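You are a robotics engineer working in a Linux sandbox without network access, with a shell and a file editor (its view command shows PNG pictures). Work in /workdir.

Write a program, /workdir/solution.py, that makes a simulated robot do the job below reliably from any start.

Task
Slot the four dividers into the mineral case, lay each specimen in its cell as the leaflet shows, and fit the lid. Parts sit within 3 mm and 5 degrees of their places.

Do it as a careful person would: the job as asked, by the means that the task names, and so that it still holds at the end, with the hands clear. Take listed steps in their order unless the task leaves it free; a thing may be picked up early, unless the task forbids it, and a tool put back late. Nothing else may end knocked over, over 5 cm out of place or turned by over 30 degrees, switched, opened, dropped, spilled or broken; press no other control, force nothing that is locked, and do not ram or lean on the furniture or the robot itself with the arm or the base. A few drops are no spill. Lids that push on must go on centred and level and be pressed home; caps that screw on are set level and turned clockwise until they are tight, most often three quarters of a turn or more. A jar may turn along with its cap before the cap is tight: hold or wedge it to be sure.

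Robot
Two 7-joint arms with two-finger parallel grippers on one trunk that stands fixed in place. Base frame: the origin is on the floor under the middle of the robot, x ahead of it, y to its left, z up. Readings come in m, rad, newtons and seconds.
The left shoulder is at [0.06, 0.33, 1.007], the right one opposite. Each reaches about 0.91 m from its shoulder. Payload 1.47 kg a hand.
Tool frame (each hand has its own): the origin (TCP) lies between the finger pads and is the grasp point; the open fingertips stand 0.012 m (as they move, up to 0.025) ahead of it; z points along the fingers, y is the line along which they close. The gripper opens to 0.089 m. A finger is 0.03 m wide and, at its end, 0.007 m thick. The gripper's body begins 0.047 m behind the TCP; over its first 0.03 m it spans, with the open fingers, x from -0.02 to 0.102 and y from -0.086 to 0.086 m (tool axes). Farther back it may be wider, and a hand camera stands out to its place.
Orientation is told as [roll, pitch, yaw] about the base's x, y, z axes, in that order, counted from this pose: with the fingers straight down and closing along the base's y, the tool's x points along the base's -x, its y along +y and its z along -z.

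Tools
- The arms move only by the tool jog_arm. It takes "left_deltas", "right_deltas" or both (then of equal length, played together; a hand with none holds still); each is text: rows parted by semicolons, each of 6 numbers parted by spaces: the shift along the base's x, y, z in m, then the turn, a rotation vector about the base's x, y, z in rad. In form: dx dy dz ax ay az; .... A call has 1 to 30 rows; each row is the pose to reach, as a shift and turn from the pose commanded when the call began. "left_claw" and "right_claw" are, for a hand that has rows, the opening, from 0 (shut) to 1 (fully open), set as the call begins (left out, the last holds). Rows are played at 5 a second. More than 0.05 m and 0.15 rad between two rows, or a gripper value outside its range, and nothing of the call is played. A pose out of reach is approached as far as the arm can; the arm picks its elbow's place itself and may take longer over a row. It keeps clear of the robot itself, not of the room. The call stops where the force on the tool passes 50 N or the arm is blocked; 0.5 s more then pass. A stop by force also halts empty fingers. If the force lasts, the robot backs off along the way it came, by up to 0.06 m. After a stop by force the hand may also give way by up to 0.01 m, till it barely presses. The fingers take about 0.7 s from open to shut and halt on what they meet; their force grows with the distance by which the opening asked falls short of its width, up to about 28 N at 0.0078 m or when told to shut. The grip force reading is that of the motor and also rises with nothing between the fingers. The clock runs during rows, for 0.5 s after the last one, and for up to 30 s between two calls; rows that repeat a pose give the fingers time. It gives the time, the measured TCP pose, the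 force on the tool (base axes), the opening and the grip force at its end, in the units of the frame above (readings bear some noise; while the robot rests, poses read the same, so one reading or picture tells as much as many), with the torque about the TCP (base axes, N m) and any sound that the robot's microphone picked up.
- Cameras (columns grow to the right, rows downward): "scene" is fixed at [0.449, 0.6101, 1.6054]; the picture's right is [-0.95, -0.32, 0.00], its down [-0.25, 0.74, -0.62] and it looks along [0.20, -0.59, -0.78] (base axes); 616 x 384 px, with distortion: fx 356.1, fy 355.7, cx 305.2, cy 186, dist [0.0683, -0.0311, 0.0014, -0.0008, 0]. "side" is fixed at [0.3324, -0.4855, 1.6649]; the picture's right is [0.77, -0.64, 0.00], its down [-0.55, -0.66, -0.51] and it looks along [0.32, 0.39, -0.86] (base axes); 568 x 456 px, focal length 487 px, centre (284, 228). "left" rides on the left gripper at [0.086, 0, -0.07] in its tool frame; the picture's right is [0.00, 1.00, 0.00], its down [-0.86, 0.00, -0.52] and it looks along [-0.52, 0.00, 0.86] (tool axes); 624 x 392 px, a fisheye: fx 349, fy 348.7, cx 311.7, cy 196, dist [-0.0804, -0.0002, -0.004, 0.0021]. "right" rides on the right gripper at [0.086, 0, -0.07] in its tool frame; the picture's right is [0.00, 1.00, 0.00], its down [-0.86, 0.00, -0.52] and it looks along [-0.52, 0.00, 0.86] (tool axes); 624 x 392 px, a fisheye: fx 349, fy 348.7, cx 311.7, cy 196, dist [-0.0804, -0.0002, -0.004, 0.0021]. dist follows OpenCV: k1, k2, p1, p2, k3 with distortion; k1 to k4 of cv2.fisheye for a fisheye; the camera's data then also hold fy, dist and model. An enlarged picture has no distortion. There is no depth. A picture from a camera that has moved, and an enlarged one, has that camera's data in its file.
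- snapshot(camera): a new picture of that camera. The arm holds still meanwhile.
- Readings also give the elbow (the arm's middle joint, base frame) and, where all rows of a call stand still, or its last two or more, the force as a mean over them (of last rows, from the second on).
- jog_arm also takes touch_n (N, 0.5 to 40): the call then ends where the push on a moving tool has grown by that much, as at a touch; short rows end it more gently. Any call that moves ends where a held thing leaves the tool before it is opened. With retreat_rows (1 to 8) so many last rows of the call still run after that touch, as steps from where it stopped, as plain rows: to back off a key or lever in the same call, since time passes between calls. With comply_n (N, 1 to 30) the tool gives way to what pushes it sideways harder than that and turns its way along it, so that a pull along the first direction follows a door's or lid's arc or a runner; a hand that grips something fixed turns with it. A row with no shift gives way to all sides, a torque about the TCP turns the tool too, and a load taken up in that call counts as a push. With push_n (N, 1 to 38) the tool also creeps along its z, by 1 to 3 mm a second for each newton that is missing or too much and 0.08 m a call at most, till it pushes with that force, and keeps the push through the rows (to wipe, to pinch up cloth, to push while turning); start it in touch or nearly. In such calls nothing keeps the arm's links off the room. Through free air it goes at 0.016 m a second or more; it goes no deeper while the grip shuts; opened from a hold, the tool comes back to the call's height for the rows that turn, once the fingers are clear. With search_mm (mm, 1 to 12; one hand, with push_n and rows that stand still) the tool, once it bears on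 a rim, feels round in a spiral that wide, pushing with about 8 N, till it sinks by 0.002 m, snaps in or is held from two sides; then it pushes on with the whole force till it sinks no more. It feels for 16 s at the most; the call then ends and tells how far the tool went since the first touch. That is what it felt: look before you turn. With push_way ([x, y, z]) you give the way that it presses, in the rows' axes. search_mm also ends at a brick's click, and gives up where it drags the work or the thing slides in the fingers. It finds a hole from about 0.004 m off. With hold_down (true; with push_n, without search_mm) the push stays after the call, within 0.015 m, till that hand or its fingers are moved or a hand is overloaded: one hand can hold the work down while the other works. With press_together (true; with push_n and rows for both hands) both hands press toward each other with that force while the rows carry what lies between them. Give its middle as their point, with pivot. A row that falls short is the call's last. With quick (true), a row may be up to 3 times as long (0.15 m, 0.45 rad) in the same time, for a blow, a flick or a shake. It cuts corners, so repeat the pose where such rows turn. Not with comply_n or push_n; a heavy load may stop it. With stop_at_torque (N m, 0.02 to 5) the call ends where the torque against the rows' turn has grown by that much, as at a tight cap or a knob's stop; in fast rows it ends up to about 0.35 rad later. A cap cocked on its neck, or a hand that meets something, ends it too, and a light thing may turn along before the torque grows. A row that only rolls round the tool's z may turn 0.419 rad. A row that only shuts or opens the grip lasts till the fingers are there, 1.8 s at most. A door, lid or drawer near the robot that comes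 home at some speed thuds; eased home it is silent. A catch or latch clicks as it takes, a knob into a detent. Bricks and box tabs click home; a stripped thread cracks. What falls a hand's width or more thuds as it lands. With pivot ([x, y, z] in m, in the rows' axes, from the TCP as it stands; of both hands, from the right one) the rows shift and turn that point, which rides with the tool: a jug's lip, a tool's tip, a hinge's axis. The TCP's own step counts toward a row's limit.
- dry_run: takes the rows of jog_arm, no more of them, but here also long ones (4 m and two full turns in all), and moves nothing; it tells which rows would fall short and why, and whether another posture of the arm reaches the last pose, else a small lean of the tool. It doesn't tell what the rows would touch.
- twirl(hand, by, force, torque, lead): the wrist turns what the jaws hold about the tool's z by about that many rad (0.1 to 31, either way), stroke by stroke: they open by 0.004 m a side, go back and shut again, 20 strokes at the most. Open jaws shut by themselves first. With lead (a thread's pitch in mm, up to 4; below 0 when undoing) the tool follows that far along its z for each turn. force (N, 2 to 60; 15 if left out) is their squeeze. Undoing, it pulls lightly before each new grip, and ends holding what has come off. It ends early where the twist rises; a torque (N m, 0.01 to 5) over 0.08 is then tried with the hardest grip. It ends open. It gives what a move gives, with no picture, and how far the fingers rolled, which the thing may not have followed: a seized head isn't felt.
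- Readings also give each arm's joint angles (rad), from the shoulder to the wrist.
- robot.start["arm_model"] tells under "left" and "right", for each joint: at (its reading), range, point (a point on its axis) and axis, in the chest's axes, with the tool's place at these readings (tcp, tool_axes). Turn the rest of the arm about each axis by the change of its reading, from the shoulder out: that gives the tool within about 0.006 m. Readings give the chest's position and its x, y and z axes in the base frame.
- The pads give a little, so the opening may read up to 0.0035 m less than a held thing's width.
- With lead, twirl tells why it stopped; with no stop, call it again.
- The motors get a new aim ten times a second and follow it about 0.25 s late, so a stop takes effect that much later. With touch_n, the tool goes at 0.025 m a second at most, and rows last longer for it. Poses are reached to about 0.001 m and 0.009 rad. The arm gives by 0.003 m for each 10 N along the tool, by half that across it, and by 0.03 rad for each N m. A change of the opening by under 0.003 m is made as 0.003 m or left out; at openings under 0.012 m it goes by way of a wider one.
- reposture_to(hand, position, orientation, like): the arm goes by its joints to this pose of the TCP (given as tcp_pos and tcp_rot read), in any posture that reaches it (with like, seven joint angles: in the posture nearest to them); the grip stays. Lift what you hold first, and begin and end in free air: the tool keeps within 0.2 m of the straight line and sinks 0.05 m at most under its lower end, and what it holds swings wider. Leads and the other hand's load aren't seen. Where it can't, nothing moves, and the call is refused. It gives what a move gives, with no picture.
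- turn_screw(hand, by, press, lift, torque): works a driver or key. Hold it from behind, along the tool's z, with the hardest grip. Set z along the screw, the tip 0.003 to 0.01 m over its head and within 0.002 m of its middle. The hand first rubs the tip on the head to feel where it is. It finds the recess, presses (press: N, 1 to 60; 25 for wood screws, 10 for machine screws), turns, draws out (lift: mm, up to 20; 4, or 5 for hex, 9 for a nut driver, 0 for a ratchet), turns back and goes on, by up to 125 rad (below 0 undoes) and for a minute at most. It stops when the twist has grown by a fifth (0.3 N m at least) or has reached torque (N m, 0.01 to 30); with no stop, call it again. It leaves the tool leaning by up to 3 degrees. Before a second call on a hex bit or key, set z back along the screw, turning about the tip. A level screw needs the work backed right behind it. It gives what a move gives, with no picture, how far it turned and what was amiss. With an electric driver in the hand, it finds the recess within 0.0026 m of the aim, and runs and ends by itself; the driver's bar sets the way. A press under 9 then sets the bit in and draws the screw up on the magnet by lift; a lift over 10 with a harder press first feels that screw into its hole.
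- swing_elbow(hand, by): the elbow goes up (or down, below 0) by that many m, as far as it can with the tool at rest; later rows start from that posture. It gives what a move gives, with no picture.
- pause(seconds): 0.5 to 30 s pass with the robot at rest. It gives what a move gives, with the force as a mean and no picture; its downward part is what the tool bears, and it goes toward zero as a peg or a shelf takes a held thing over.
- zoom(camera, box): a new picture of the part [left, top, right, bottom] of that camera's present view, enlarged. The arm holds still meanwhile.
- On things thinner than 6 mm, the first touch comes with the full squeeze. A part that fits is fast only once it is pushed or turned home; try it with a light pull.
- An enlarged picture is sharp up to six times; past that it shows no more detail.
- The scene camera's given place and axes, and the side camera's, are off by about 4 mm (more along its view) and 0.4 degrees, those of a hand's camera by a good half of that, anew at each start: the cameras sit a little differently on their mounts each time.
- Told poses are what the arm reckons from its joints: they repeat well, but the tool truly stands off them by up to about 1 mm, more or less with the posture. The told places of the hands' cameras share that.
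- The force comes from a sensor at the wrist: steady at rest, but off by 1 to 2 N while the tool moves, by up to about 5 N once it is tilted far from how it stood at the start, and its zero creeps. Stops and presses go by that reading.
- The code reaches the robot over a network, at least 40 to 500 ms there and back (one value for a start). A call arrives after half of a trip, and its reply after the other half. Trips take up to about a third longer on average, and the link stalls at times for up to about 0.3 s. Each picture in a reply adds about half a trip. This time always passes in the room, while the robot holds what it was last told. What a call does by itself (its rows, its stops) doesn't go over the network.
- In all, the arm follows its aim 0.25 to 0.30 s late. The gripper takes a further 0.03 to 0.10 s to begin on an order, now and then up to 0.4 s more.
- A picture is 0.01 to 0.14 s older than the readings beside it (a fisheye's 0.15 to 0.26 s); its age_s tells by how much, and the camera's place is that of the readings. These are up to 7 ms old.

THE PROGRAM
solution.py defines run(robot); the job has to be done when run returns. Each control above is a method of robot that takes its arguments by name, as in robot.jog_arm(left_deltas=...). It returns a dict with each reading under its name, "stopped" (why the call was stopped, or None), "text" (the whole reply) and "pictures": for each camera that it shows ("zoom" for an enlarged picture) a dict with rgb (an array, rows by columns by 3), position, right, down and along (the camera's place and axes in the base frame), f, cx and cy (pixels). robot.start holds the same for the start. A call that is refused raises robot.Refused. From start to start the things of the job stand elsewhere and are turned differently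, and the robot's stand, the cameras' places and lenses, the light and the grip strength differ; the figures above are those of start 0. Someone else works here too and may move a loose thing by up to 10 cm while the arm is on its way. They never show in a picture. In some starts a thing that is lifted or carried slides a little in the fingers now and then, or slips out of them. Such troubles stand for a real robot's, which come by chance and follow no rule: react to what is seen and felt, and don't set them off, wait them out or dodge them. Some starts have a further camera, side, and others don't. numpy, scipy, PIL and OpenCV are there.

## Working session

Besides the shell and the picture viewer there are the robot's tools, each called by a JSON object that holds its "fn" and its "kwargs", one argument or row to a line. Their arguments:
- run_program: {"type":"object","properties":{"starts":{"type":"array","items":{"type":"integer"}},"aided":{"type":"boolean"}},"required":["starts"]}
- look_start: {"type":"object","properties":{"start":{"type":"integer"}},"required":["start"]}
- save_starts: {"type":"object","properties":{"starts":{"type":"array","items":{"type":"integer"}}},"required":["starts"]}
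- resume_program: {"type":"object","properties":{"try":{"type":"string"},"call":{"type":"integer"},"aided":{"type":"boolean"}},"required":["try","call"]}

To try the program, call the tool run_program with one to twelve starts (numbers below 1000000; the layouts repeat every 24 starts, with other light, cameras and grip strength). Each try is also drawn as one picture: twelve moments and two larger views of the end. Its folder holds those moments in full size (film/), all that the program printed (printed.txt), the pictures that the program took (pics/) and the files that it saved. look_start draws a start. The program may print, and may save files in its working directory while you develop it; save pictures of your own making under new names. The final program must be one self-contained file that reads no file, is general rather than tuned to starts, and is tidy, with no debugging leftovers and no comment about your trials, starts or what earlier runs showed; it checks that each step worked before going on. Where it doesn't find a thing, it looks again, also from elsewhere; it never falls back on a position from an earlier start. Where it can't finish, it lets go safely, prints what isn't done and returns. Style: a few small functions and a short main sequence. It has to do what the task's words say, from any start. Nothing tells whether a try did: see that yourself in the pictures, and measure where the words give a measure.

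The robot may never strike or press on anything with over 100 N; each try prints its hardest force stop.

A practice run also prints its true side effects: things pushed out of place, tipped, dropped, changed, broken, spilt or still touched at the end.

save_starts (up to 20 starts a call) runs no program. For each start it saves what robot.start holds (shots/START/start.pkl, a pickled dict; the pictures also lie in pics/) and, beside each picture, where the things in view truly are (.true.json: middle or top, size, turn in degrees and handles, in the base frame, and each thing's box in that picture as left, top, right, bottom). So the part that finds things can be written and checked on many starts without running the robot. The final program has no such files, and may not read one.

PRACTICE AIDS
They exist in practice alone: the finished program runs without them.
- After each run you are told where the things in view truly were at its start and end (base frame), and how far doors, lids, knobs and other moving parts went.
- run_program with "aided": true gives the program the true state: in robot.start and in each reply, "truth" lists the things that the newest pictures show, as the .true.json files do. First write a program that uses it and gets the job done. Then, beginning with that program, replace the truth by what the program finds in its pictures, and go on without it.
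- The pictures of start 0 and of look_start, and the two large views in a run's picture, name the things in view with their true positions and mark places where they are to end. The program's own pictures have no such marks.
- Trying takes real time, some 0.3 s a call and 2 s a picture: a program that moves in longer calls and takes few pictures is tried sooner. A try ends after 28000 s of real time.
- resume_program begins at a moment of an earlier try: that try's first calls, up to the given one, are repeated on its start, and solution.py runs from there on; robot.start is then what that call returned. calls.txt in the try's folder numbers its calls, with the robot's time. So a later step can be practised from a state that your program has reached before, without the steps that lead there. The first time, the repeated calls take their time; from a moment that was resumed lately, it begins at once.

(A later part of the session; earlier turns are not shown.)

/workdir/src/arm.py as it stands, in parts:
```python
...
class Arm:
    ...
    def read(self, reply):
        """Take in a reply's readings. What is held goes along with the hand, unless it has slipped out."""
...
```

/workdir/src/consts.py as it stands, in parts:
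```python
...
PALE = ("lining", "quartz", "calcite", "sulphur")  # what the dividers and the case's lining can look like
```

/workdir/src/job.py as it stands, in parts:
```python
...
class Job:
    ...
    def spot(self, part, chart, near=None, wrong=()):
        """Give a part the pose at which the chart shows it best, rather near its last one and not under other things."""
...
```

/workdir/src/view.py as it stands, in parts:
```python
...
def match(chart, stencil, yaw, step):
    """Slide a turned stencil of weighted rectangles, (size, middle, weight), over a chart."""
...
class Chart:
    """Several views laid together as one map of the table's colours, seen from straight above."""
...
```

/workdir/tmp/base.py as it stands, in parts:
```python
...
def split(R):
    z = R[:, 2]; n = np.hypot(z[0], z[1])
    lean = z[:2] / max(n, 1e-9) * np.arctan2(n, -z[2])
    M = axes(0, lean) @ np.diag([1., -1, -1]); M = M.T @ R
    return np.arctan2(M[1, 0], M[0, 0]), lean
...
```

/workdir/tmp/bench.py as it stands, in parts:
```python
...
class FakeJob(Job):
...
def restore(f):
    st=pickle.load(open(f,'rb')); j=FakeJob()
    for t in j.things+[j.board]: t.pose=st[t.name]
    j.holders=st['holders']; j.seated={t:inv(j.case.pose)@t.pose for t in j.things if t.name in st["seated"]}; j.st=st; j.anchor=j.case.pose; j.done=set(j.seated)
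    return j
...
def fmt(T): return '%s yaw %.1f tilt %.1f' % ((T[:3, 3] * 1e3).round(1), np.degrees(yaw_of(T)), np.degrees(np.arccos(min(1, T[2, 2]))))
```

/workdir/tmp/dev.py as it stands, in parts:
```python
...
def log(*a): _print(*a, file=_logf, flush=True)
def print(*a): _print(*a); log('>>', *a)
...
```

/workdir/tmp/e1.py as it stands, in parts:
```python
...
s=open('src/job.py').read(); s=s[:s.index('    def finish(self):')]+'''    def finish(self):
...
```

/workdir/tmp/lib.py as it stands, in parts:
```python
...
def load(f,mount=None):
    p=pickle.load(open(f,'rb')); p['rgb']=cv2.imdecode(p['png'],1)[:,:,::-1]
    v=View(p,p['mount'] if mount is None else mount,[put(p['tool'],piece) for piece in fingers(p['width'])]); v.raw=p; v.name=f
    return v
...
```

```bash
cd /workdir; cat src/arm.py; cut -c1-200 src/stones.py | head -20; cat build.sh dev.sh
```

```text
# ---------------------------------------------------------------- arms

PALM = [((0.046, 0.172, 0.06), (0.003, 0, -0.077)), ((0.09, 0.07, 0.06), (0.065, 0, -0.077)),
        ((0.11, 0.11, 0.2), (0, 0, -0.2))]          # gripper body, camera and wrist, as sizes and middles
POSTURE = [-0.7, 0.3, 0.0, 1.6, 0.0, 1.3, 0.0]      # joint angles of a resting arm


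def tip(width):
    """How far the fingertips stand ahead of the TCP at this opening."""
    return 0.025 - 2.5 * (width - 0.018) ** 2


def skin(size):
    """Points on a box's broad sides, and close together round its far end."""
    end = [box((*size[:2], 0), (0, 0, size[2] / 2), step) for step in ((0.0012, 1, 1), (1, 0.0012, 1))]
    return np.unique(np.vstack([box(size, step=(0.01, 1, 0.004)), *end]), axis=0)


def fingers(width, shape=box):
    """The convex pieces of both fingers in the tool's frame, at one opening or at each of several."""
    width = np.asarray(width)[..., None]
    return [shape(size) + np.stack([0 * width, side * (width / 2 + out), tip(width) - back], -1)
            for side in (-1, 1) for size, out, back in (((0.030, 0.007, 0.037), 0.0035, 0.0185),
                                                        ((0.015, 0.007, 0.031), 0.0102, 0.0215),
                                                        ((0.024, 0.02, 0.040), 0.008, 0.057))]


def hand(T, widths, shape=skin):
    """Points all over the fingers, the gripper's body and the wrist, for a stack of tool poses."""
    body = np.vstack([box(size, middle, 0.045) for size, middle in PALM])
    return np.concatenate([put(T, np.concatenate(fingers(widths + np.zeros(len(T)), shape), 1)), put(T, body)], 1)


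def raised(T, height):
    return nudge(T, max(0, height - T[2, 3]) * UP)


def backed(T, distance=0.05):
    """A tool pose drawn back along its fingers."""
    return T @ pose(np.multiply.outer(distance, -UP))


class Arm:
    """One arm with its gripper, its camera and the part that it holds."""

    def __init__(self, robot, side):
        self.robot, self.side, self.sign = robot, side, 1 if side == "left" else -1
        self.shoulder = np.array([0.06, 0.33 * self.sign, 0]) + robot.start["chest position"]
        self.load, self.grip, self.parked = None, None, False
        self.read(robot.start)
        self.lens, self.mount, self.aim = robot.start["pictures"][side], np.eye(4), self.pose
        self.camera = inv(self.pose) @ camera_pose(self.lens)

    def read(self, reply):
        """Take in a reply's readings. What is held goes along with the hand, unless it has slipped out."""
        self.pose = pose(reply[self.side + "_tcp_pos"])
        self.pose[:3, :3] = Rotation.from_euler("xyz", reply[self.side + "_tcp_rot"]).as_matrix() * [-1, 1, -1]
        self.width, self.joints, self.elbow = (reply[self.side + key] for key in ("_width", "_joint angles", "_elbow"))
        if self.load:
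            self.load.pose = self.pose @ self.grip
            if self.width < 0.002 or "left the tool" in str(reply["stopped"]):
                self.load.pose[2, 3], self.load = BOARD + FLOOR + self.load.height, None
        return reply

    def bodies(self):
        """The convex pieces of the hand, and the forearm."""
        forearm = np.r_[box((0.13, 0.13, 0.13), put(self.pose, -0.25 * UP)), box((0.13, 0.13, 0.13), self.elbow)]
        return [put(self.pose, piece) for piece in fingers(self.width) + [box(*piece) for piece in PALM]] + [forearm]

    def bearing(self, point):
        return np.arctan2(point[..., 1] - self.shoulder[1], point[..., 0] - self.shoulder[0])

    def room(self, T):
        """How far tool poses stay within the arm's reach and the wrist's travel; below 0 is beyond."""
        along = T[..., :3, 2]
        span = T[..., :3, 3] - 0.2468 * along - self.shoulder
        axial = (span * along).sum(-1)
        out = span - axial[..., None] * along
        stretch = np.hypot(axial, norm(out, axis=-1) - 0.076)
        roll = np.arctan2((out * T[..., :3, 1]).sum(-1), (out * T[..., :3, 0]).sum(-1))
        bend = 2 * stretch - 0.245 - np.arcsin(axial / norm(span, axis=-1))
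        return np.min([0.644 - stretch, (2.75 - abs(roll)) / 10, (bend - 0.2) / 10, (-along[..., 2] - 0.45) / 5], axis=0)

    def jog(self, poses, width=None, **how):
        """Play tool poses as rows; tells whether the arm got to the last one."""
        self.parked = False
        if width is not None:
            how[self.side + "_claw"] = float(np.clip(width / OPEN, 0, 1))
        for first in range(0, len(poses), 30):
            batch = poses[first:first + 30]
            rows = [np.r_[(T - self.aim)[:3, 3], turn_of(T @ inv(self.aim))] for T in batch]
            how[self.side + "_deltas"] = ";".join(" ".join(f"{value:.5f}" for value in row) for row in rows)
            stopped = self.read(self.robot.jog_arm(**how))["stopped"]
            # Rows count from the commanded pose; the readings scatter round it, so they only correct it in part.
            row = min(batch, key=lambda T: np.dot(apart(T, self.pose), (1, 0.1))) if stopped else batch[-1]
            miss = np.dot(apart(row, self.pose), (1, 0.1))
            self.aim = blend(row, self.pose, 0.25 if miss < 0.003 else 1.0)
            if stopped or miss > 0.007:
                return False
        return True

    def move(self, *goals, pace=1.0, **how):
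        """Go through tool poses in straight lines, turning the way that the wrist can; from the first on, a load stays high."""
        poses, last = [], np.r_[self.aim[:3, 3], attitude(self.aim)]
        middle = self.bearing(last) + self.sign * self.joints[6]
        last[3] = middle + wrap(last[3] - middle)
        for goal in goals:
            new = np.r_[goal[:3, 3], attitude(goal)]
            new[3] = self.bearing(new) + wrap(new[3] - self.bearing(new))
            step = new - last
            count = int(max(norm(step[:3]) / 0.028, (abs(step[3]) + norm(step[4:])) / 0.08) / pace) + 1
            rows = last + np.outer((1 - np.cos(np.pi * (np.arange(count) + 1) / count)) / 2, step)
            leg = tool_pose(rows[:, :3], rows[:, 3], rows[:, 4:])
            poses.extend(map(self.over, leg) if self.load and poses else leg)
            last = new
        return self.jog(poses + poses[-1:], **how)

    def travel(self, goal, **how):
        """Go to a pose over all that stands on the table; an arm that falls short tries again from its rest."""
        for attempt in range(2):
            if attempt or abs(self.joints[2]) > 1.4:
                self.park()
            if self.move(raised(self.aim, 0.86), raised(goal, 0.86), goal, **how):
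                return True
        return False

    def feel(self, goal, force, step=0.00125):
        """Go straight to a pose until the hand feels this force; tells how far short of it it ended."""
        count = int(np.dot(apart(self.aim, goal), (1, 0.1)) / step) + 1
        self.jog(blend(self.aim, goal, np.r_[np.arange(count) + 1, count] / count), touch_n=force)
        return apart(self.pose, goal)[0]

    def open_to(self, width):
        self.jog([self.aim] * 2, width)

    def let_go(self, spare, distance=0.05, snug=False):
        """Open the fingers by so much and draw them back. In a snug cell they narrow early, so as not to lift its walls."""
        self.load, opening = None, self.width + spare
        self.open_to(opening)
        if snug:
            self.move(backed(self.aim, 0.011), pace=0.1)
            self.open_to(opening - 0.0035)
        self.move(backed(self.aim, distance), pace=0.2)

    def over(self, T, height=0.055):
        """A tool pose raised until all of the held part is at least this high above the board."""
        return nudge(T, max(0, BOARD + height - put(T @ self.grip, np.vstack(self.load.solids))[:, 2].min()) * UP)

    def park(self):
        """Go to a rest at the robot's side, and untwist the arm there."""
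        if not self.parked:
            rest = tool_pose((0.48, 0.71 * self.sign, 1.03), 0.7 * self.sign)
            if not self.move(raised(self.aim, 0.92), rest) or abs(self.joints[2]) > 0.8:
                with suppress(self.robot.Refused):
                    self.read(self.robot.reposture_to(hand=self.side, position=rest[:3, 3].tolist(), like=POSTURE,
                                                      orientation=[0, 0, wrap(0.7 * self.sign + np.pi)]))
                    self.aim = self.pose
        self.parked = True

    def zoom(self, frame):
        return self.robot.zoom(camera=self.side, box=frame)["pictures"]["zoom"]

    def look(self, point=None, span=None):
        """An enlarged view of what lies within this span about a point, or else the camera's whole view."""
        size = np.array(self.lens["rgb"].shape[1::-1])
        middle = half = size / 2
        if span:
            seen = put(inv(self.pose @ self.camera), point)
            half = np.clip(np.arctan(span / 2 / norm(seen)) * self.lens["f"], 52, 190)
            middle = np.clip(seen[:2] / norm(seen) * 1.03 * self.lens["f"] + middle, half, size - half)
        picture = self.zoom([int(v) for v in np.r_[middle - half, middle + half]])
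        self.pose = camera_pose(picture) @ inv(self.camera)
        in_view = fingers(self.width) + [box((0.04, 0.16, 0.02), (0, 0, -0.057))]
        return View(picture, self.mount, [put(self.pose, piece) for piece in in_view])

    def facing(self, T, point, distance):
        """Tool poses shifted so that a point lies at this distance in the middle of the camera's view."""
        camera = T @ self.camera
        return nudge(T, point - camera[..., :3, 3] - (distance * camera[..., :3, 2].T).T)

    def vantage(self, point, distance, azimuth, zenith, solids):
        """A pose within reach and clear of the solids from which the camera looks at a point about that way."""
        way = np.array([np.cos(azimuth) * np.sin(zenith), np.sin(azimuth) * np.sin(zenith), -np.cos(zenith)])

        def poses(shares):
            heading, x, y, back = between(shares, (-3.2, 3.2), (-0.9, 0.9), (-0.9, 0.9), (0, 0.25))
            return self.facing(tool_pose((0, 0, 0), heading, np.c_[x, y]), point, distance + back)

        def cost(shares):
            T = poses(shares)
            gaps = clearance(hand(nudge(T, -0.015 * UP), OPEN, box), solids)
            return (norm((T @ self.camera)[:, :3, 2] - way, axis=1) + 0.5 * (1 + T[:, 2, 2]) + 0.5 * shares[:, 3]
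                    + 100 * np.maximum(0.015 - self.room(T), 0) + 1000 * (0.01 - gaps))
        return poses(search(cost, 4, 600))[0]

# The specimens in the leaflet's order, far row first and from left to right, each with its corners
# (x,y,z in 0.1 mm) as the leaflet shows it lying in its cell.
SPECIMENS = {
    "jasper": """
        -33,-142,-105 106,76,-105 60,136,-105 -123,-91,-65 -23,-175,-52 113,-120,-61 146,24,-62 40,171,-49
        -83,145,-59 -137,68,-44 -138,67,-60 -141,53,-61 -140,0,20 18,-174,29 125,-86,20 131,90,30 50,163,17
        -100,136,31 -115,-137,48 70,-65,103 126,95,43 126,102,40 -43,-90,117 25,115,110 -82,62,115""",
    "malachite": """
        -121,-57,-105 -5,-142,-105 108,-62,-105 110,43,-105 -19,149,-105 -119,60,-105 -143,-3,-43 -95,-162,-73
        60,-168,-47 137,-11,-44 99,128,-42 38,190,-68 -138,-29,24 -42,-186,19 -35,-191,16 1,180,29 -123,123,27
        -21,-120,104 65,-172,48 148,-12,49 83,136,48 39,90,104 -123,123,43 -128,103,36 -97,20,80 69,-59,113""",
    "quartz": """
        -23,-141,-105 -12,-148,-105 84,-108,-105 96,65,-105 12,147,-105 -73,121,-105 -140,-105,-61 -18,-174,-54
        -7,-176,-55 156,-8,-43 74,147,-56 -18,170,-67 -155,45,-44 -97,-152,34 92,-133,-34 133,-93,31 25,170,24
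        -157,-16,44 -59,-78,98 -3,-175,49 135,50,43 74,68,103 -80,141,47 -83,62,93 49,-92,111""",
    "sodalite": """
        -128,-3,-105 -24,-138,-105 117,-14,-105 24,143,-105 -88,119,-105 -150,-6,-71 -89,-143,-51 34,-192,-47
        126,65,-67 11,183,-63 -3,192,-67 -109,119,-59 130,-116,-31 154,49,30 51,160,31 -134,52,21 -70,-84,103
        -108,-141,37 6,-167,43 117,-90,40 81,-45,84 -73,158,44 41,101,108 -86,44,119""",
#!/bin/bash
cd /workdir; cat "$@" > solution.py; python3 -c "import ast;ast.parse(open('solution.py').read())"
#!/bin/bash
cd /workdir; ./build.sh src/{head,consts,stones,geom,view,kit,arm}.py tmp/dev.py src/job.py tmp/dev2.py "$@"
```

```bash
cd /workdir; cat tmp/dev.py tmp/dev2.py | head -220; cat tmp/bench.py; cat tmp/fake.py; ls runs/036_start48 | head -40; ls runs | tail -30
```

```text
# ---- development scaffolding
import pickle, time as _time
np.set_printoptions(suppress=True, linewidth=200)
_logf = open('log.txt', 'w'); _print = print
def log(*a): _print(*a, file=_logf, flush=True)
def print(*a): _print(*a); log('>>', *a)
TAG = ['v']; _count = [0]; LAST = {'calls': 0, 'truth': {}}
def _truth(reply):
    LAST['calls'] += 1
    if 'truth' in reply: LAST['truth'] = reply['truth']
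_read = Arm.read
def _r(self, reply):
    LAST['reply'] = reply; self.reply = reply
    if reply is not self.robot.start: _truth(reply)
    return _read(self, reply)
Arm.read = _r
def _z(self, frame):
    self.zreply = self.robot.zoom(camera=self.side, box=frame)
    _truth(self.zreply)
    return self.zreply['pictures']['zoom']
Arm.zoom = _z
_look = Arm.look
def _l(self, point=None, span=None):
    v = _look(self, point, span); log('   c%d look' % LAST['calls'], _count[0] + 1, TAG[0])
    p = dict(self.zreply['pictures']['zoom']); rgb = p.pop('rgb')
    p.update(png=cv2.imencode('.png', rgb[:, :, ::-1])[1], tool=self.pose, width=self.width, mount=self.mount, side=self.side, tag=TAG[0], point=np.array(point), truth=self.zreply.get('truth'))
    _count[0] += 1; v.name = '%03d_%s' % (_count[0], TAG[0])
    pickle.dump(p, open(v.name + '.pkl', 'wb'))
    return v
Arm.look = _l
_jog = Arm.jog
def _j(self, poses, width=None, **how):
    out = _jog(self, poses, width, **how); r = self.reply; T = poses[-1]
    extra = [l[:160] for l in r["text"].split("\n") if not l.startswith(("left_", "right_", "chest", "time_s", "truth")) and "allow a turn" not in l]
    log('   c%d t%.0f' % (LAST['calls'], r['time_s']), self.side[0], len(poses), T[:3, 3].round(4), attitude(T).round(2), 'err', ((self.pose - T)[:3, 3] * 1e3).round(1), (turn_of(self.pose @ inv(T)) * 1e3).round(0), 'F', r[self.side + '_ft_force'], 'w', self.width, r[self.side + '_grasp_force'], 'q', np.round(r[self.side + '_joint angles'], 1), {k: v for k, v in how.items()} or '', 'M', r[self.side + '_ft_torque'], '' if out else 'SHORT', extra or '')
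    return out
Arm.jog = _j

# ---- development scaffolding 2
def _fmt(T): return 'None' if T is None else '%s yaw %.1f tilt %.1f' % ((T[:3, 3] * 1e3).round(1), np.degrees(yaw_of(T)), np.degrees(np.arccos(min(1, T[2, 2]))))
def _true(part):
    t = LAST['truth']; t = t.get('things', []) if isinstance(t, dict) else t
    key = 'mineral' if part.name == 'case' else part.name.split(' ', 1)[-1]
    c = [x for x in t if key in x['name']]
    if not c or part.pose is None: return ''
    x = min(c, key=lambda x: norm(np.array(x['centre']) - part.pose[:3, 3]))
    return 'TRUE %s yaw %s tilt %s' % (x['centre'], x['yaw'] + 90, x.get('tilt'))
def _wrap(cls, name, after, tag=None):
    f = getattr(cls, name)
    def g(self, *a, **k):
        old = TAG[0]
        if tag: TAG[0] = tag + ('_' + a[0].name.replace(' ', '')[:8] if a and hasattr(a[0], 'name') else '')
        t0 = _time.process_time(); out = f(self, *a, **k); TAG[0] = old
        s = after(self, out, *a, **k)
        if s: log(s, '(%.0fs)' % (_time.process_time() - t0))
        return out
    setattr(cls, name, g)
def _off(job, part):
    D = min((inv(job.case.pose @ p) @ part.pose for p in part.places), key=lambda D: norm(turn_of(D)))
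    return 'off %s mm %s deg' % ((D[:3, 3] * 1e3).round(1), np.degrees(turn_of(D)).round(1))
def _dump(job):
    state = {t.name: t.pose for t in job.things + [job.board]}
    state.update(mounts=[a.mount for a in job.arms], holders=job.holders, seated=[t.name for t in job.done], looks=_count[0], truth=LAST['truth'])
    pickle.dump(state, open('state_%04d.pk' % _count[0], 'wb'))
_wrap(Part, 'best', lambda s, o, v, g, *k: '  best %s %s support %.2f d %s %s' % (s.name, _fmt(o[0]), o[1], ((o[0] - s.pose)[:3, 3] * 1e3).round(1), np.degrees(turn_of(o[0] @ inv(s.pose))).round(1)))
_wrap(Specimen, 'measure', lambda s, o, v, *k: '  fit %s %s support %.2f' % (s.name, _fmt(o[0]), o[1]))
_wrap(Part, 'refine', lambda s, o, v, k: '  refine %s %s support %.2f d %s %s' % (s.name, _fmt(o[0]), o[1], ((o[0] - s.pose)[:3, 3] * 1e3).round(1), np.degrees(turn_of(o[0] @ inv(s.pose))).round(1)))
_wrap(Job, 'survey', lambda s, o: 'SURVEY ' + '; '.join('%s %s' % (t.name, None if t.pose is None else t.pose[:2, 3].round(3)) for t in s.things), 'survey')
_wrap(Job, 'sweep', lambda s, o: 'SWEEP', 'sweep')
_wrap(Job, 'calibrate', lambda s, o, a: 'CALIB %s %s %s %s case %s' % (a.side, o, (a.mount[:3, 3] * 1e3).round(1), (turn_of(a.mount) * 1e3).round(1), _fmt(s.case.pose)), 'calib')
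_wrap(Job, 'measure', lambda s, o, p: (_dump(s), 'MEASURE %s %s %s %s %s' % (p.name, o, _fmt(p.pose), _true(p), _off(s, p) if hasattr(p, 'places') and s.inside(p.pose) else ''))[1], 'meas')
_wrap(Job, 'route', lambda s, o, p: 'ROUTE %s %s %s cost %.1f w %.1f+%.1f take %s hold %s' % (p.name, o.arm.side, 'seat' if s.inside(o.goal) else 'REST %s' % o.goal[:3, 3].round(3), o.cost, o.width * 1e3, (o.opening - o.width) * 1e3, attitude(p.pose @ o.take).round(2), attitude(o.goal @ o.hold).round(2)))
_wrap(Job, 'detour', lambda s, o, p, *k: 'DETOUR %s %s cost %.1f' % (p.name, None if o.goal is None else o.goal[:3, 3].round(3), o.cost))
_wrap(Job, 'inspect', lambda s, o: (_dump(s), 'INSPECT missing %s call %d' % ([t.name for t in s.dividers + s.specimens if t not in s.done], LAST['calls']))[1])
_wrap(Job, 'unstack', lambda s, o: (_dump(s), 'UNSTACK call %d' % LAST['calls'])[1])
_wrap(Job, 'take', lambda s, o, p, m: 'TAKE %s %s width %.1f (%.1f)' % (p.name, o, m.arm.width * 1e3, m.width * 1e3), 'take')
_wrap(Job, 'sight', lambda s, o, a: (_dump(s), 'SIGHT %s %s %s %s' % (a.load.name, o, _fmt(a.load.pose), _true(a.load)) if a.load else 'SIGHT lost')[1], 'sight')
_wrap(Job, 'aim', lambda s, o, a, g: '  aim None' if o is None else '  aim off %s gap %.1f' % (((inv(g) @ o @ a.grip)[:3, 3] * 1e3).round(1), clearance(hand(o[None], a.width + a.load.release), s.solids(a.load))[0] * 1e3))
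_wrap(Arm, 'feel', lambda s, o, g, f, *k: '  feel %.0fN left %.1f' % (f, o * 1e3))
_wrap(Job, 'rake', lambda s, o, p: 'RAKE %s %s' % (p.name, _fmt(p.pose)))
_wrap(Job, 'put_down', lambda s, o, *a: 'PUTDOWN')
_wrap(Job, 'carry', lambda s, o, p, m: 'CARRY %s %s' % (p.name, _off(s, p)))
_wrap(Job, 'install', lambda s, o, p: (_dump(s), 'INSTALL %s %s call %d t %.0f' % (p.name, o, LAST['calls'], LAST['reply']['time_s']))[1])

_install = Job.install
_BUDGET = [260]
def _limited(self, part):
    self.limit = LAST['calls'] + _BUDGET[0]
    out = _install(self, part); self.limit = 1e9
    return out
Job.install = _limited
_locate = Job.locate
Job.locate = lambda self, part: LAST['calls'] < getattr(self, 'limit', 1e9) and _locate(self, part)

_DROPS = {}
_lay = Job.lay
def _drop(self, arm, goal):
    plan = _DROPS.get(arm.load.name)
    if not plan or not self.inside(goal): return _lay(self, arm, goal)
    where = plan.pop(0); end = self.aim(arm, goal); part = arm.load
    if end is None: return False
    if np.ndim(where): mid = nudge(arm.over(end), (put(self.case.pose, (*where, 0)) - (end @ arm.grip)[:3, 3]) * (1, 1, 0))
    else: mid = blend(arm.over(arm.aim), arm.over(end), where)
    way = (mid - arm.aim)[:3, 3] * (1, 1, 0)
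    self.use(arm).move(arm.over(arm.aim), mid)
    log('DROP', part.name, where, _fmt(part.pose))
    arm.open_to(arm.width + 0.014)
    arm.move(nudge(mid, 0.025 * way / norm(way) + 0.002 * UP), width=0)
    arm.open_to(0)
    return not arm.load
Job.lay = _drop
exec(open('/workdir/tmp/lib.py').read()); exec(open('/workdir/src/job.py').read())
import re
class FakeJob(Job):
    def __init__(self):
        self.board, self.case, self.lid = Board(), Case(), Lid()
        self.dividers = [Divider("far long divider", 0.207, (0.03, 0), np.pi / 2), Divider("near long divider", 0.207, (-0.03, 0), np.pi / 2),
                         Divider("left short divider", 0.183, (0, 0.034), 0), Divider("right short divider", 0.183, (0, -0.034), 0)]
        self.specimens = [Specimen(name, self.case) for name in SPECIMENS]
        self.things = [self.case, self.lid, *self.dividers, *self.specimens]
def restore(f):
    st=pickle.load(open(f,'rb')); j=FakeJob()
    for t in j.things+[j.board]: t.pose=st[t.name]
    j.holders=st['holders']; j.seated={t:inv(j.case.pose)@t.pose for t in j.things if t.name in st["seated"]}; j.st=st; j.anchor=j.case.pose; j.done=set(j.seated)
    return j
def truths(t,part):
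    t=t.get('things',[]) if isinstance(t,dict) else (t or [])
    key='mineral' if part.name=='case' else part.name.split(' ',1)[-1]
    return [x for x in t if key in x['name']]
def cases(run,kind):
    """(job, part, views, truth) for every measure of that kind in a run"""
    files=sorted(glob.glob(f'/workdir/runs/{run}/*.pkl'),key=lambda f:int(os.path.basename(f).split('_')[0]))
    states=sorted(glob.glob(f'/workdir/runs/{run}/state_*.pk')); i=0
    while i<len(files):
        n,_,tag=os.path.basename(files[i])[:-4].partition('_')
        if not tag.startswith('meas_'): i+=1; continue
        group=files[i:i+3]; i+=3
        st=[s for s in states if int(s[-7:-3])>=int(n)+2]
        if not st: break
        end=int(st[0][-7:-3])
        if run>='015': i+=end-int(n)-2
        elif i<len(files) and files[i].split('/')[-1][4:]==files[i-1].split('/')[-1][4:] and int(n) not in (153,165): i+=1
        j=restore(st[0]); part=[t for t in j.things if t.name.replace(' ','')[:8]==tag[5:]][0]
        if not isinstance(part,kind): continue
        views=[load(f) for f in group]
        c=truths(views[-1].raw['truth'],part)
        tr=min(c,key=lambda x:norm(np.array(x['centre'])-part.pose[:3,3])) if c else None
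        yield j,part,views,tr,int(n)
def fmt(T): return '%s yaw %.1f tilt %.1f' % ((T[:3, 3] * 1e3).round(1), np.degrees(yaw_of(T)), np.degrees(np.arccos(min(1, T[2, 2]))))
exec(open('/workdir/tmp/bench.py').read())
def fake(run,n):
    f=[s for s in sorted(glob.glob(f'/workdir/runs/{run}/state_*.pk')) if int(s[-7:-3])<=n][-1] if n>0 else sorted(glob.glob(f'/workdir/runs/{run}/state_*.pk'))[n]
    j=restore(f); j.arms=[]; j.misses=0; j.case_known=True
    for side,sign in (('left',1),('right',-1)):
        a=Arm.__new__(Arm); a.side,a.sign,a.load,a.parked=side,sign,None,False; a.shoulder=np.array([0.06,0.33*sign,1.007]); j.arms.append(a)
    return j
def thing(j,name): return [t for t in j.things if t.name.startswith(name)][0]
def blockers(j,part,T,w):
    pts=hand(T[None],w); out=[]
    for t in [j.board]+j.things:
        if t is not part and t.pose is not None:
            g=clearance(pts,t.bodies())[0]
            if g<0.003: out.append((t.name,round(float(g)*1e3,1)))
    g=clearance(pts,j.holders)[0]
    return out+([('holders',round(float(g)*1e3,1))] if g<0.003 else [])
001_sweep.pkl
002_sweep.pkl
003_sweep.pkl
004_sweep.pkl
005_sweep.pkl
006_sweep.pkl
007_calib.pkl
008_calib.pkl
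009_calib.pkl
010_calib.pkl
011_calib.pkl
012_calib.pkl
013_calib.pkl
014_calib.pkl
015_calib.pkl
016_calib.pkl
017_meas_farlongd.pkl
018_meas_farlongd.pkl
019_meas_farlongd.pkl
020_take_farlongd.pkl
021_sight.pkl
022_sight.pkl
023_sight.pkl
024_meas_farlongd.pkl
025_meas_farlongd.pkl
026_meas_farlongd.pkl
027_meas_farlongd.pkl
028_meas_farlongd.pkl
029_meas_nearlong.pkl
030_meas_nearlong.pkl
031_meas_nearlong.pkl
032_take_nearlong.pkl
033_sight.pkl
034_sight.pkl
035_sight.pkl
036_meas_nearlong.pkl
037_meas_nearlong.pkl
038_meas_nearlong.pkl
039_meas_nearlong.pkl
040_meas_nearlong.pkl
028_start31
029_start33
030_start30
031_start30
032_start35
032_start36
032_start37
032_start38
032_start39
032_start41
032_start42
032_start43
033_start35
034_start43
035_start44
035_start45
035_start46
035_start47
035_start48
035_start49
035_start50
035_start51
036_start44
036_start45
036_start46
036_start48
036_start50
036_start51
036_start52
036_start53
```

```bash
cd /workdir; cat tmp/lib.py; grep -E "^SURVEY" runs/0{22,32,36}_*/log.txt | cut -d';' -f1,3-6 | cut -c1-230; cat > tmp/ch.py <<'EOF'
exec(open('/workdir/tmp/bench.py').read())
import sys
run=sys.argv[1]
views=[load(f) for f in sorted(glob.glob(f'/workdir/runs/{run}/00[1-6]_sweep.pkl'))]
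chart=Chart(views); j=FakeJob()
m=sum(chart.maps[n] for n in PALE)
tiles=[cv2.resize(np.uint8(v.rgb)[:,:,::-1],None,fx=400/v.rgb.shape[1],fy=400/v.rgb.shape[1]) for v in views]
top=np.vstack([np.hstack(tiles[:3]),np.hstack(tiles[3:])])
img=cv2.cvtColor(np.uint8(255*m[::-1,::-1]),cv2.COLOR_GRAY2BGR); img=cv2.resize(img,(1200,int(1200*img.shape[0]/img.shape[1])))
cv2.imwrite('/workdir/tmp/v1.png',np.vstack([top,img]))
for d in (j.dividers[0],j.dividers[2]):
    for (x,y) in [(0.586,0.266),(0.546,0.27),(0.812,-0.262),(0.77,-0.26)]:
        r,c=int((x-0.44)/0.002),int((y+0.72)/0.002)
        S=np.array([[match(m,s,yaw,0.002)[r-3:r+4,c-8:c+9] for s in d.stencils] for yaw in np.radians([-90,-87,87])])
        i=np.unravel_index(S.min(1).argmax(),S.min(1).shape)
        print(d.length,(x,y),S[i[0],:,i[1],i[2]].round(2),i)
EOF
python3 tmp/ch.py 036_start48
```

```text
import pickle,os,time,glob,sys
for f in ('head','consts','stones','geom','view','kit','arm'): exec(open(f'/workdir/src/{f}.py').read())
np.set_printoptions(suppress=True, linewidth=200, legacy='1.25')
def load(f,mount=None):
    p=pickle.load(open(f,'rb')); p['rgb']=cv2.imdecode(p['png'],1)[:,:,::-1]
    v=View(p,p['mount'] if mount is None else mount,[put(p['tool'],piece) for piece in fingers(p['width'])]); v.raw=p; v.name=f
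    return v
def bgr(v): return np.ascontiguousarray(v.raw['rgb'][:,:,::-1])
def grid(ims,cols,out,scale=1):
    h=max(i.shape[0] for i in ims); w=max(i.shape[1] for i in ims); o=[]
    for i in ims:
        c=np.zeros((h,w,3),np.uint8); c[:i.shape[0],:i.shape[1]]=i; o.append(c)
    while len(o)%cols: o.append(np.zeros_like(o[0]))
    g=np.vstack([np.hstack(o[i:i+cols]) for i in range(0,len(o),cols)])
    cv2.imwrite(out,cv2.resize(g,None,fx=scale,fy=scale,interpolation=cv2.INTER_AREA if scale<=1 else cv2.INTER_CUBIC))
def label(im,t,s=0.8): cv2.putText(im,t,(4,int(28*s)),0,s,(0,255,255),2 if s>.7 else 1,cv2.LINE_AA); return im
def overlay(v,T,bodies,reach=0.001,im=None,pts=True):
    if im is None:
        im=bgr(v); im[v.free==0]//=2
    for c,t in bodies:
        h=cv2.convexHull((v.pixels(put(T,c))*16).clip(-1e6,1e6).astype(np.int32))
        cv2.polylines(im,[h],True,(0,255,0),1,cv2.LINE_AA,4)
        if pts:
            _,f,n,cl=edges(v,T,c,t,reach)
            for q,k in zip(f,cl): cv2.circle(im,tuple((q*16).astype(int)),24,(0,0,255) if k>.3 else (255,0,255),-1,cv2.LINE_AA,4)
    return im
def kit():
    return [Board(),Case(),Lid(),Divider('long divider 1',.207,(.03,0),np.pi/2),Divider('long divider 2',.207,(-.03,0),np.pi/2),Divider('short divider 1',.183,(0,.034),0),Divider('short divider 2',.183,(0,-.034),0)]+[Specimen(n,c) for n,c in zip(SPECIMENS,Case.cells)]
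runs/022_start12/log.txt:SURVEY case [ 0.674 -0.092]; far long divider [0.546 0.17 ]; near long divider [0.586 0.166]; left short divider [ 0.812 -0.36 ]; right short divider [ 0.77  -0.362]
runs/022_start13/log.txt:SURVEY case [0.676 0.06 ]; far long divider [0.59  0.324]; near long divider [0.55  0.326]; left short divider [ 0.814 -0.206]; right short divider [ 0.774 -0.208]
runs/022_start14/log.txt:SURVEY case [ 0.674 -0.042]; far long divider [0.59  0.222]; near long divider [0.55  0.216]; left short divider [ 0.812 -0.312]; right short divider [ 0.772 -0.312]
runs/022_start15/log.txt:SURVEY case [ 0.676 -0.148]; far long divider [0.592 0.12 ]; near long divider [0.552 0.118]; left short divider [ 0.81  -0.416]; right short divider [ 0.77  -0.414]
runs/022_start17/log.txt:SURVEY case [0.674 0.052]; far long divider [0.592 0.318]; near long divider [0.552 0.318]; left short divider [ 0.77  -0.214]; right short divider [ 0.81  -0.214]
runs/022_start18/log.txt:SURVEY case [0.676 0.004]; far long divider [0.552 0.27 ]; near long divider [0.592 0.268]; left short divider [ 0.772 -0.262]; right short divider [ 0.812 -0.26 ]
runs/022_start19/log.txt:SURVEY case [0.676 0.006]; far long divider [0.588 0.268]; near long divider [0.548 0.27 ]; left short divider [ 0.808 -0.258]; right short divider [ 0.768 -0.26 ]
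runs/022_start20/log.txt:SURVEY case [0.674 0.058]; far long divider [0.59 0.32]; near long divider [0.55  0.318]; left short divider [ 0.81 -0.21]; right short divider [ 0.77  -0.206]
runs/032_start35/log.txt:SURVEY case [0.674 0.054]; far long divider [0.552 0.32 ]; near long divider [0.592 0.32 ]; left short divider [ 0.81  -0.214]; right short divider [ 0.768 -0.216]
runs/032_start36/log.txt:SURVEY case [ 0.674 -0.09 ]; far long divider [0.548 0.174]; near long divider [0.588 0.17 ]; left short divider [ 0.766 -0.36 ]; right short divider [ 0.808 -0.354]
runs/032_start37/log.txt:SURVEY case [0.674 0.058]; far long divider [0.59  0.318]; near long divider [0.55  0.318]; left short divider [ 0.812 -0.208]; right short divider [ 0.772 -0.212]
runs/032_start38/log.txt:SURVEY case [ 0.674 -0.044]; far long divider [0.59  0.218]; near long divider [0.55  0.214]; left short divider [ 0.812 -0.308]; right short divider [ 0.772 -0.308]
runs/032_start39/log.txt:SURVEY case [ 0.672 -0.144]; far long divider [0.55  0.118]; near long divider [0.59  0.118]; left short divider [ 0.806 -0.41 ]; right short divider [ 0.766 -0.412]
runs/032_start41/log.txt:SURVEY case [0.672 0.056]; far long divider [0.548 0.32 ]; near long divider [0.588 0.32 ]; left short divider [ 0.77  -0.212]; right short divider [ 0.81  -0.212]
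runs/032_start42/log.txt:SURVEY case [0.674 0.006]; far long divider [0.55  0.272]; near long divider [0.59  0.272]; left short divider [ 0.812 -0.264]; right short divider [ 0.77  -0.266]
runs/032_start43/log.txt:SURVEY case [0.676 0.006]; far long divider [0.588 0.268]; near long divider [0.548 0.264]; left short divider [ 0.812 -0.26 ]; right short divider [ 0.772 -0.258]
runs/036_start44/log.txt:SURVEY case [0.672 0.056]; far long divider [0.59  0.326]; near long divider [0.55 0.32]; left short divider [ 0.768 -0.214]; right short divider [ 0.808 -0.212]
runs/036_start45/log.txt:SURVEY case [0.672 0.054]; far long divider [0.55  0.326]; near long divider [0.588 0.322]; left short divider [ 0.768 -0.212]; right short divider [ 0.808 -0.212]
runs/036_start46/log.txt:SURVEY case [0.674 0.054]; far long divider [0.548 0.32 ]; near long divider [0.588 0.322]; left short divider [ 0.77  -0.214]; right short divider [ 0.81  -0.214]
runs/036_start48/log.txt:SURVEY case [0.674 0.002]; far long divider [0.586 0.266]; near long divider [ 0.812 -0.262]; left short divider [ 0.77 -0.26]; right short divider [0.546 0.27 ]
runs/036_start50/log.txt:SURVEY case [0.672 0.056]; far long divider [0.59 0.32]; near long divider [0.55  0.316]; left short divider [ 0.766 -0.21 ]; right short divider [ 0.806 -0.206]
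runs/036_start51/log.txt:SURVEY case [ 0.674 -0.094]; far long divider [0.59  0.168]; near long divider [0.55  0.168]; left short divider [ 0.81  -0.362]; right short divider [ 0.77  -0.364]
runs/036_start52/log.txt:SURVEY case [0.674 0.054]; far long divider [0.594 0.322]; near long divider [0.554 0.322]; left short divider [ 0.814 -0.212]; right short divider [ 0.774 -0.212]
runs/036_start53/log.txt:SURVEY case [0.676 0.054]; far long divider [0.588 0.316]; near long divider [0.548 0.322]; left short divider [ 0.816 -0.216]; right short divider [ 0.774 -0.216]
0.207 (0.586, 0.266) [0.46 0.44 0.45 0.5  0.46] (0, 4, 8)
0.207 (0.546, 0.27) [0.41 0.4  0.35 0.6  0.58] (0, 3, 7)
0.207 (0.812, -0.262) [0.67 0.8  0.65 0.42 0.4 ] (0, 3, 9)
0.207 (0.77, -0.26) [0.67 0.79 0.64 0.42 0.4 ] (0, 3, 8)
0.183 (0.586, 0.266) [0.46 0.46 0.45 0.3  0.28] (0, 4, 10)
0.183 (0.546, 0.27) [0.4  0.43 0.34 0.35 0.31] (0, 3, 8)
0.183 (0.812, -0.262) [0.79 0.8  0.78 0.87 0.85] (0, 3, 9)
0.183 (0.77, -0.26) [0.77 0.8  0.79 0.84 0.85] (0, 3, 9)
```

View /workdir/tmp/v1.png

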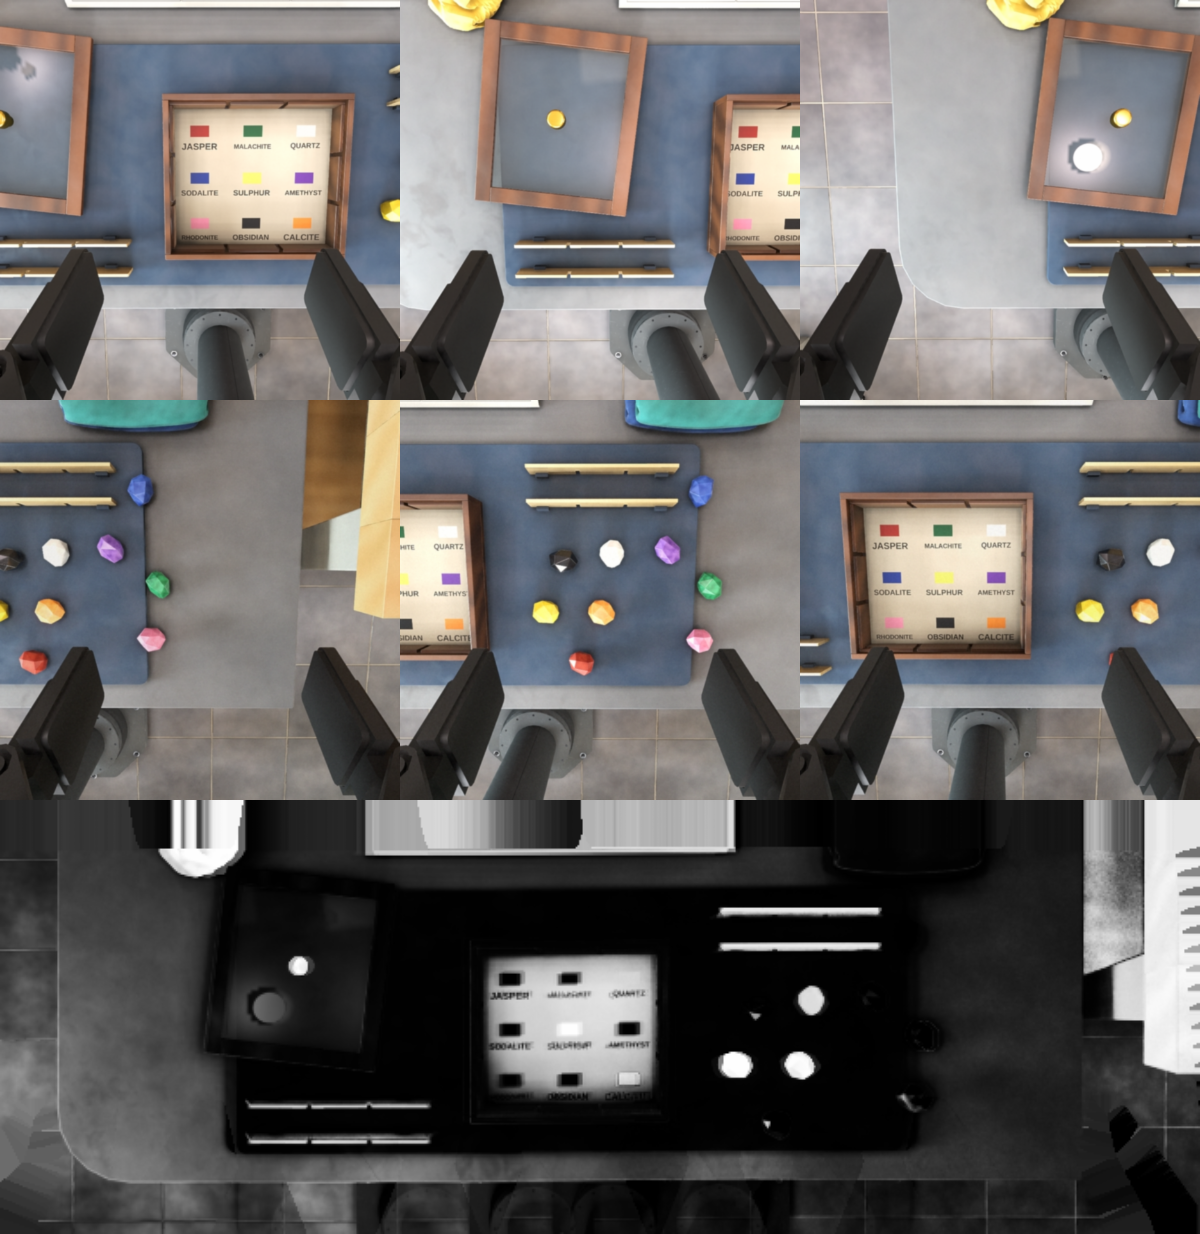

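```bash
cd /workdir; cp -r src old/src11; cat > tmp/ch2.py <<'EOF'
exec(open('/workdir/tmp/bench.py').read())
import sys
def stencils(length,base,inner=0.006,outer=0.008):
    thirds = [[((length / 3, width), (along, across), weight) for width, across, weight in
               ((0.006, 0, 0.8), (0.024, 0, 0.3), (0.004, -0.02, -0.55), (0.004, 0.02, -0.55))]
              for along in (-length / 3, 0, length / 3)]
    ends = [[((length, 0.006), (0, 0), base), ((0.01, 0.006), (side * (length / 2 - inner), 0), 1-base),
             ((0.01, 0.006), (side * (length / 2 + outer), 0), base-1)] for side in (-1, 1)]
    return thirds+ends
for run in sorted(glob.glob('/workdir/runs/0[23][26]_start*')):
    fs=sorted(glob.glob(f'{run}/00[1-6]_sweep.pkl'))
    if len(fs)<6: continue
    chart=Chart([load(f) for f in fs]); m=sum(chart.maps[n] for n in PALE)
    line=[l for l in open(run+'/log.txt') if l.startswith('SURVEY')][0]
    P=sorted([[float(v) for v in s.split('[')[1].split(']')[0].split()] for s in line.split(';')[2:6]],key=lambda p:-p[1])
    out=os.path.basename(run)
    for base in (0.5,0.2):
        out+='  | base %.1f'%base
        for L in (0.207,0.183):
            S=np.max([np.min([match(m,s,yaw,0.002) for s in stencils(L,base)],0) for yaw in np.radians([-90,-87,87])],0)
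            v=[]
            for x,y in P:
                r,c=int((x-0.44)/0.002),int((y+0.72)/0.002); v.append(S[r-3:r+4,c-12:c+13].max())
            good,bad=(v[:2],v[2:]) if L>0.2 else (v[2:],v[:2])
            out+=' L%.0f %.2f/%.2f'%(L*1e3,min(good),max(bad))
    print(out)
EOF
python3 tmp/ch2.py
```

```text
022_start12  | base 0.5 L207 0.60/0.27 L183 0.50/0.43  | base 0.2 L207 0.60/0.11 L183 0.50/0.23
022_start13  | base 0.5 L207 0.56/0.35 L183 0.65/0.37  | base 0.2 L207 0.56/0.14 L183 0.65/0.20
022_start14  | base 0.5 L207 0.50/0.28 L183 0.48/0.36  | base 0.2 L207 0.49/0.11 L183 0.48/0.21
022_start15  | base 0.5 L207 0.54/0.37 L183 0.59/0.37  | base 0.2 L207 0.54/0.15 L183 0.59/0.18
022_start17  | base 0.5 L207 0.42/0.29 L183 0.53/0.34  | base 0.2 L207 0.42/0.12 L183 0.53/0.19
022_start18  | base 0.5 L207 0.43/0.29 L183 0.48/0.33  | base 0.2 L207 0.43/0.13 L183 0.48/0.19
022_start19  | base 0.5 L207 0.62/0.29 L183 0.53/0.43  | base 0.2 L207 0.62/0.12 L183 0.53/0.22
022_start20  | base 0.5 L207 0.58/0.40 L183 0.71/0.41  | base 0.2 L207 0.57/0.18 L183 0.71/0.22
032_start35  | base 0.5 L207 0.66/0.27 L183 0.47/0.43  | base 0.2 L207 0.66/0.12 L183 0.47/0.24
032_start36  | base 0.5 L207 0.58/0.33 L183 0.59/0.42  | base 0.2 L207 0.58/0.14 L183 0.59/0.22
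032_start37  | base 0.5 L207 0.56/0.34 L183 0.56/0.40  | base 0.2 L207 0.56/0.14 L183 0.55/0.20
032_start38  | base 0.5 L207 0.61/0.39 L183 0.70/0.44  | base 0.2 L207 0.61/0.18 L183 0.70/0.25
032_start39  | base 0.5 L207 0.50/0.29 L183 0.50/0.38  | base 0.2 L207 0.48/0.12 L183 0.50/0.20
032_start41  | base 0.5 L207 0.50/0.29 L183 0.52/0.38  | base 0.2 L207 0.50/0.12 L183 0.52/0.21
032_start42  | base 0.5 L207 0.61/0.31 L183 0.47/0.41  | base 0.2 L207 0.61/0.13 L183 0.47/0.21
032_start43  | base 0.5 L207 0.52/0.32 L183 0.57/0.40  | base 0.2 L207 0.52/0.14 L183 0.57/0.21
036_start44  | base 0.5 L207 0.50/0.37 L183 0.63/0.38  | base 0.2 L207 0.50/0.17 L183 0.63/0.19
036_start45  | base 0.5 L207 0.53/0.40 L183 0.74/0.40  | base 0.2 L207 0.53/0.18 L183 0.74/0.24
036_start46  | base 0.5 L207 0.55/0.35 L183 0.63/0.39  | base 0.2 L207 0.55/0.15 L183 0.63/0.19
036_start48  | base 0.5 L207 0.35/0.40 L183 0.77/0.31  | base 0.2 L207 0.35/0.17 L183 0.77/0.18
036_start50  | base 0.5 L207 0.55/0.36 L183 0.66/0.36  | base 0.2 L207 0.55/0.15 L183 0.66/0.19
036_start51  | base 0.5 L207 0.61/0.34 L183 0.60/0.42  | base 0.2 L207 0.61/0.14 L183 0.60/0.22
036_start52  | base 0.5 L207 0.64/0.37 L183 0.69/0.46  | base 0.2 L207 0.64/0.16 L183 0.69/0.28
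036_start53  | base 0.5 L207 0.61/0.36 L183 0.58/0.40  | base 0.2 L207 0.61/0.16 L183 0.57/0.21
```

```bash
cd /workdir; cat > tmp/ch3.py <<'EOF'
exec(open('/workdir/tmp/bench.py').read())
def stencils(length,base,inner=0.006,outer=0.008):
    thirds = [[((length / 3, width), (along, across), weight) for width, across, weight in
               ((0.006, 0, 0.8), (0.024, 0, 0.3), (0.004, -0.02, -0.55), (0.004, 0.02, -0.55))]
              for along in (-length / 3, 0, length / 3)]
    ends = [[((length, 0.006), (0, 0), base), ((0.01, 0.006), (side * (length / 2 - inner), 0), 1-base),
             ((0.01, 0.006), (side * (length / 2 + outer), 0), base-1)] for side in (-1, 1)]
    return thirds+ends
for run in sorted(glob.glob('/workdir/runs/0[23]*_start*')):
    if not os.path.exists(run+'/log.txt') or '036_start48' in run: continue
    lines=open(run+'/log.txt').read().split('\n'); look=0; sweep=None; first=True
    for i,l in enumerate(lines):
        m=re.match(r'   c\d+ look (\d+)',l)
        if m: look=int(m[1])
        if l.startswith('SWEEP'): sweep=look
        if l.startswith('SURVEY'): sweep=None
        if l.startswith('MEASURE') and ' True ' in l and sweep:
            name=l[8:].split(' True')[0]
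            if 'divider' in name:
                f=f'{run}/state_{look:04d}.pk'
                if not os.path.exists(f): sweep=None; continue
                j=restore(f); part=[t for t in j.things if t.name==name][0]; T=part.pose
                views=[load(glob.glob(f'{run}/{n:03d}_*.pkl')[0]) for n in range(sweep-5,sweep+1)]
                chart=Chart(views); out=f'{os.path.basename(run)} {sweep} {name} {fmt(T)}'
                for base in (0.5,0.35,0.2):
                    part.stencils=stencils(part.length,base); j.spot(part,chart)
                    out+=' | %s'%('None' if part.pose is None else '%.0f'%(1e3*norm((part.pose-T)[:2,3])))
                print(out,flush=True)
            sweep=None
EOF
timeout 550 python3 tmp/ch3.py
```

```text
023_start21 306 right short divider [561.4  -3.8 750.4] yaw -88.6 tilt 88.7 | 3 | 3 | 3
023_start24 50 near long divider [616.6 140.8 781.5] yaw -85.4 tilt 96.7 | 5 | 7 | 9
023_start25 37 near long divider [550.2 220.6 760.4] yaw -89.8 tilt 1.5 | 512 | 3 | 3
030_start30 15 left short divider [ 857.4 -220.4  746.9] yaw 79.7 tilt 90.0 | 9 | 9 | 9
030_start30 30 left short divider [ 849.4 -220.2  746.8] yaw 75.3 tilt 91.5 | 8 | 8 | 8
034_start43 128 right short divider [676.6  20.2 791.2] yaw -163.9 tilt 5.3 | 224 | 218 | 216
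034_start43 190 near long divider [633.3  45.9 787.1] yaw -63.8 tilt 17.7 | 250 | 243 | 248
```

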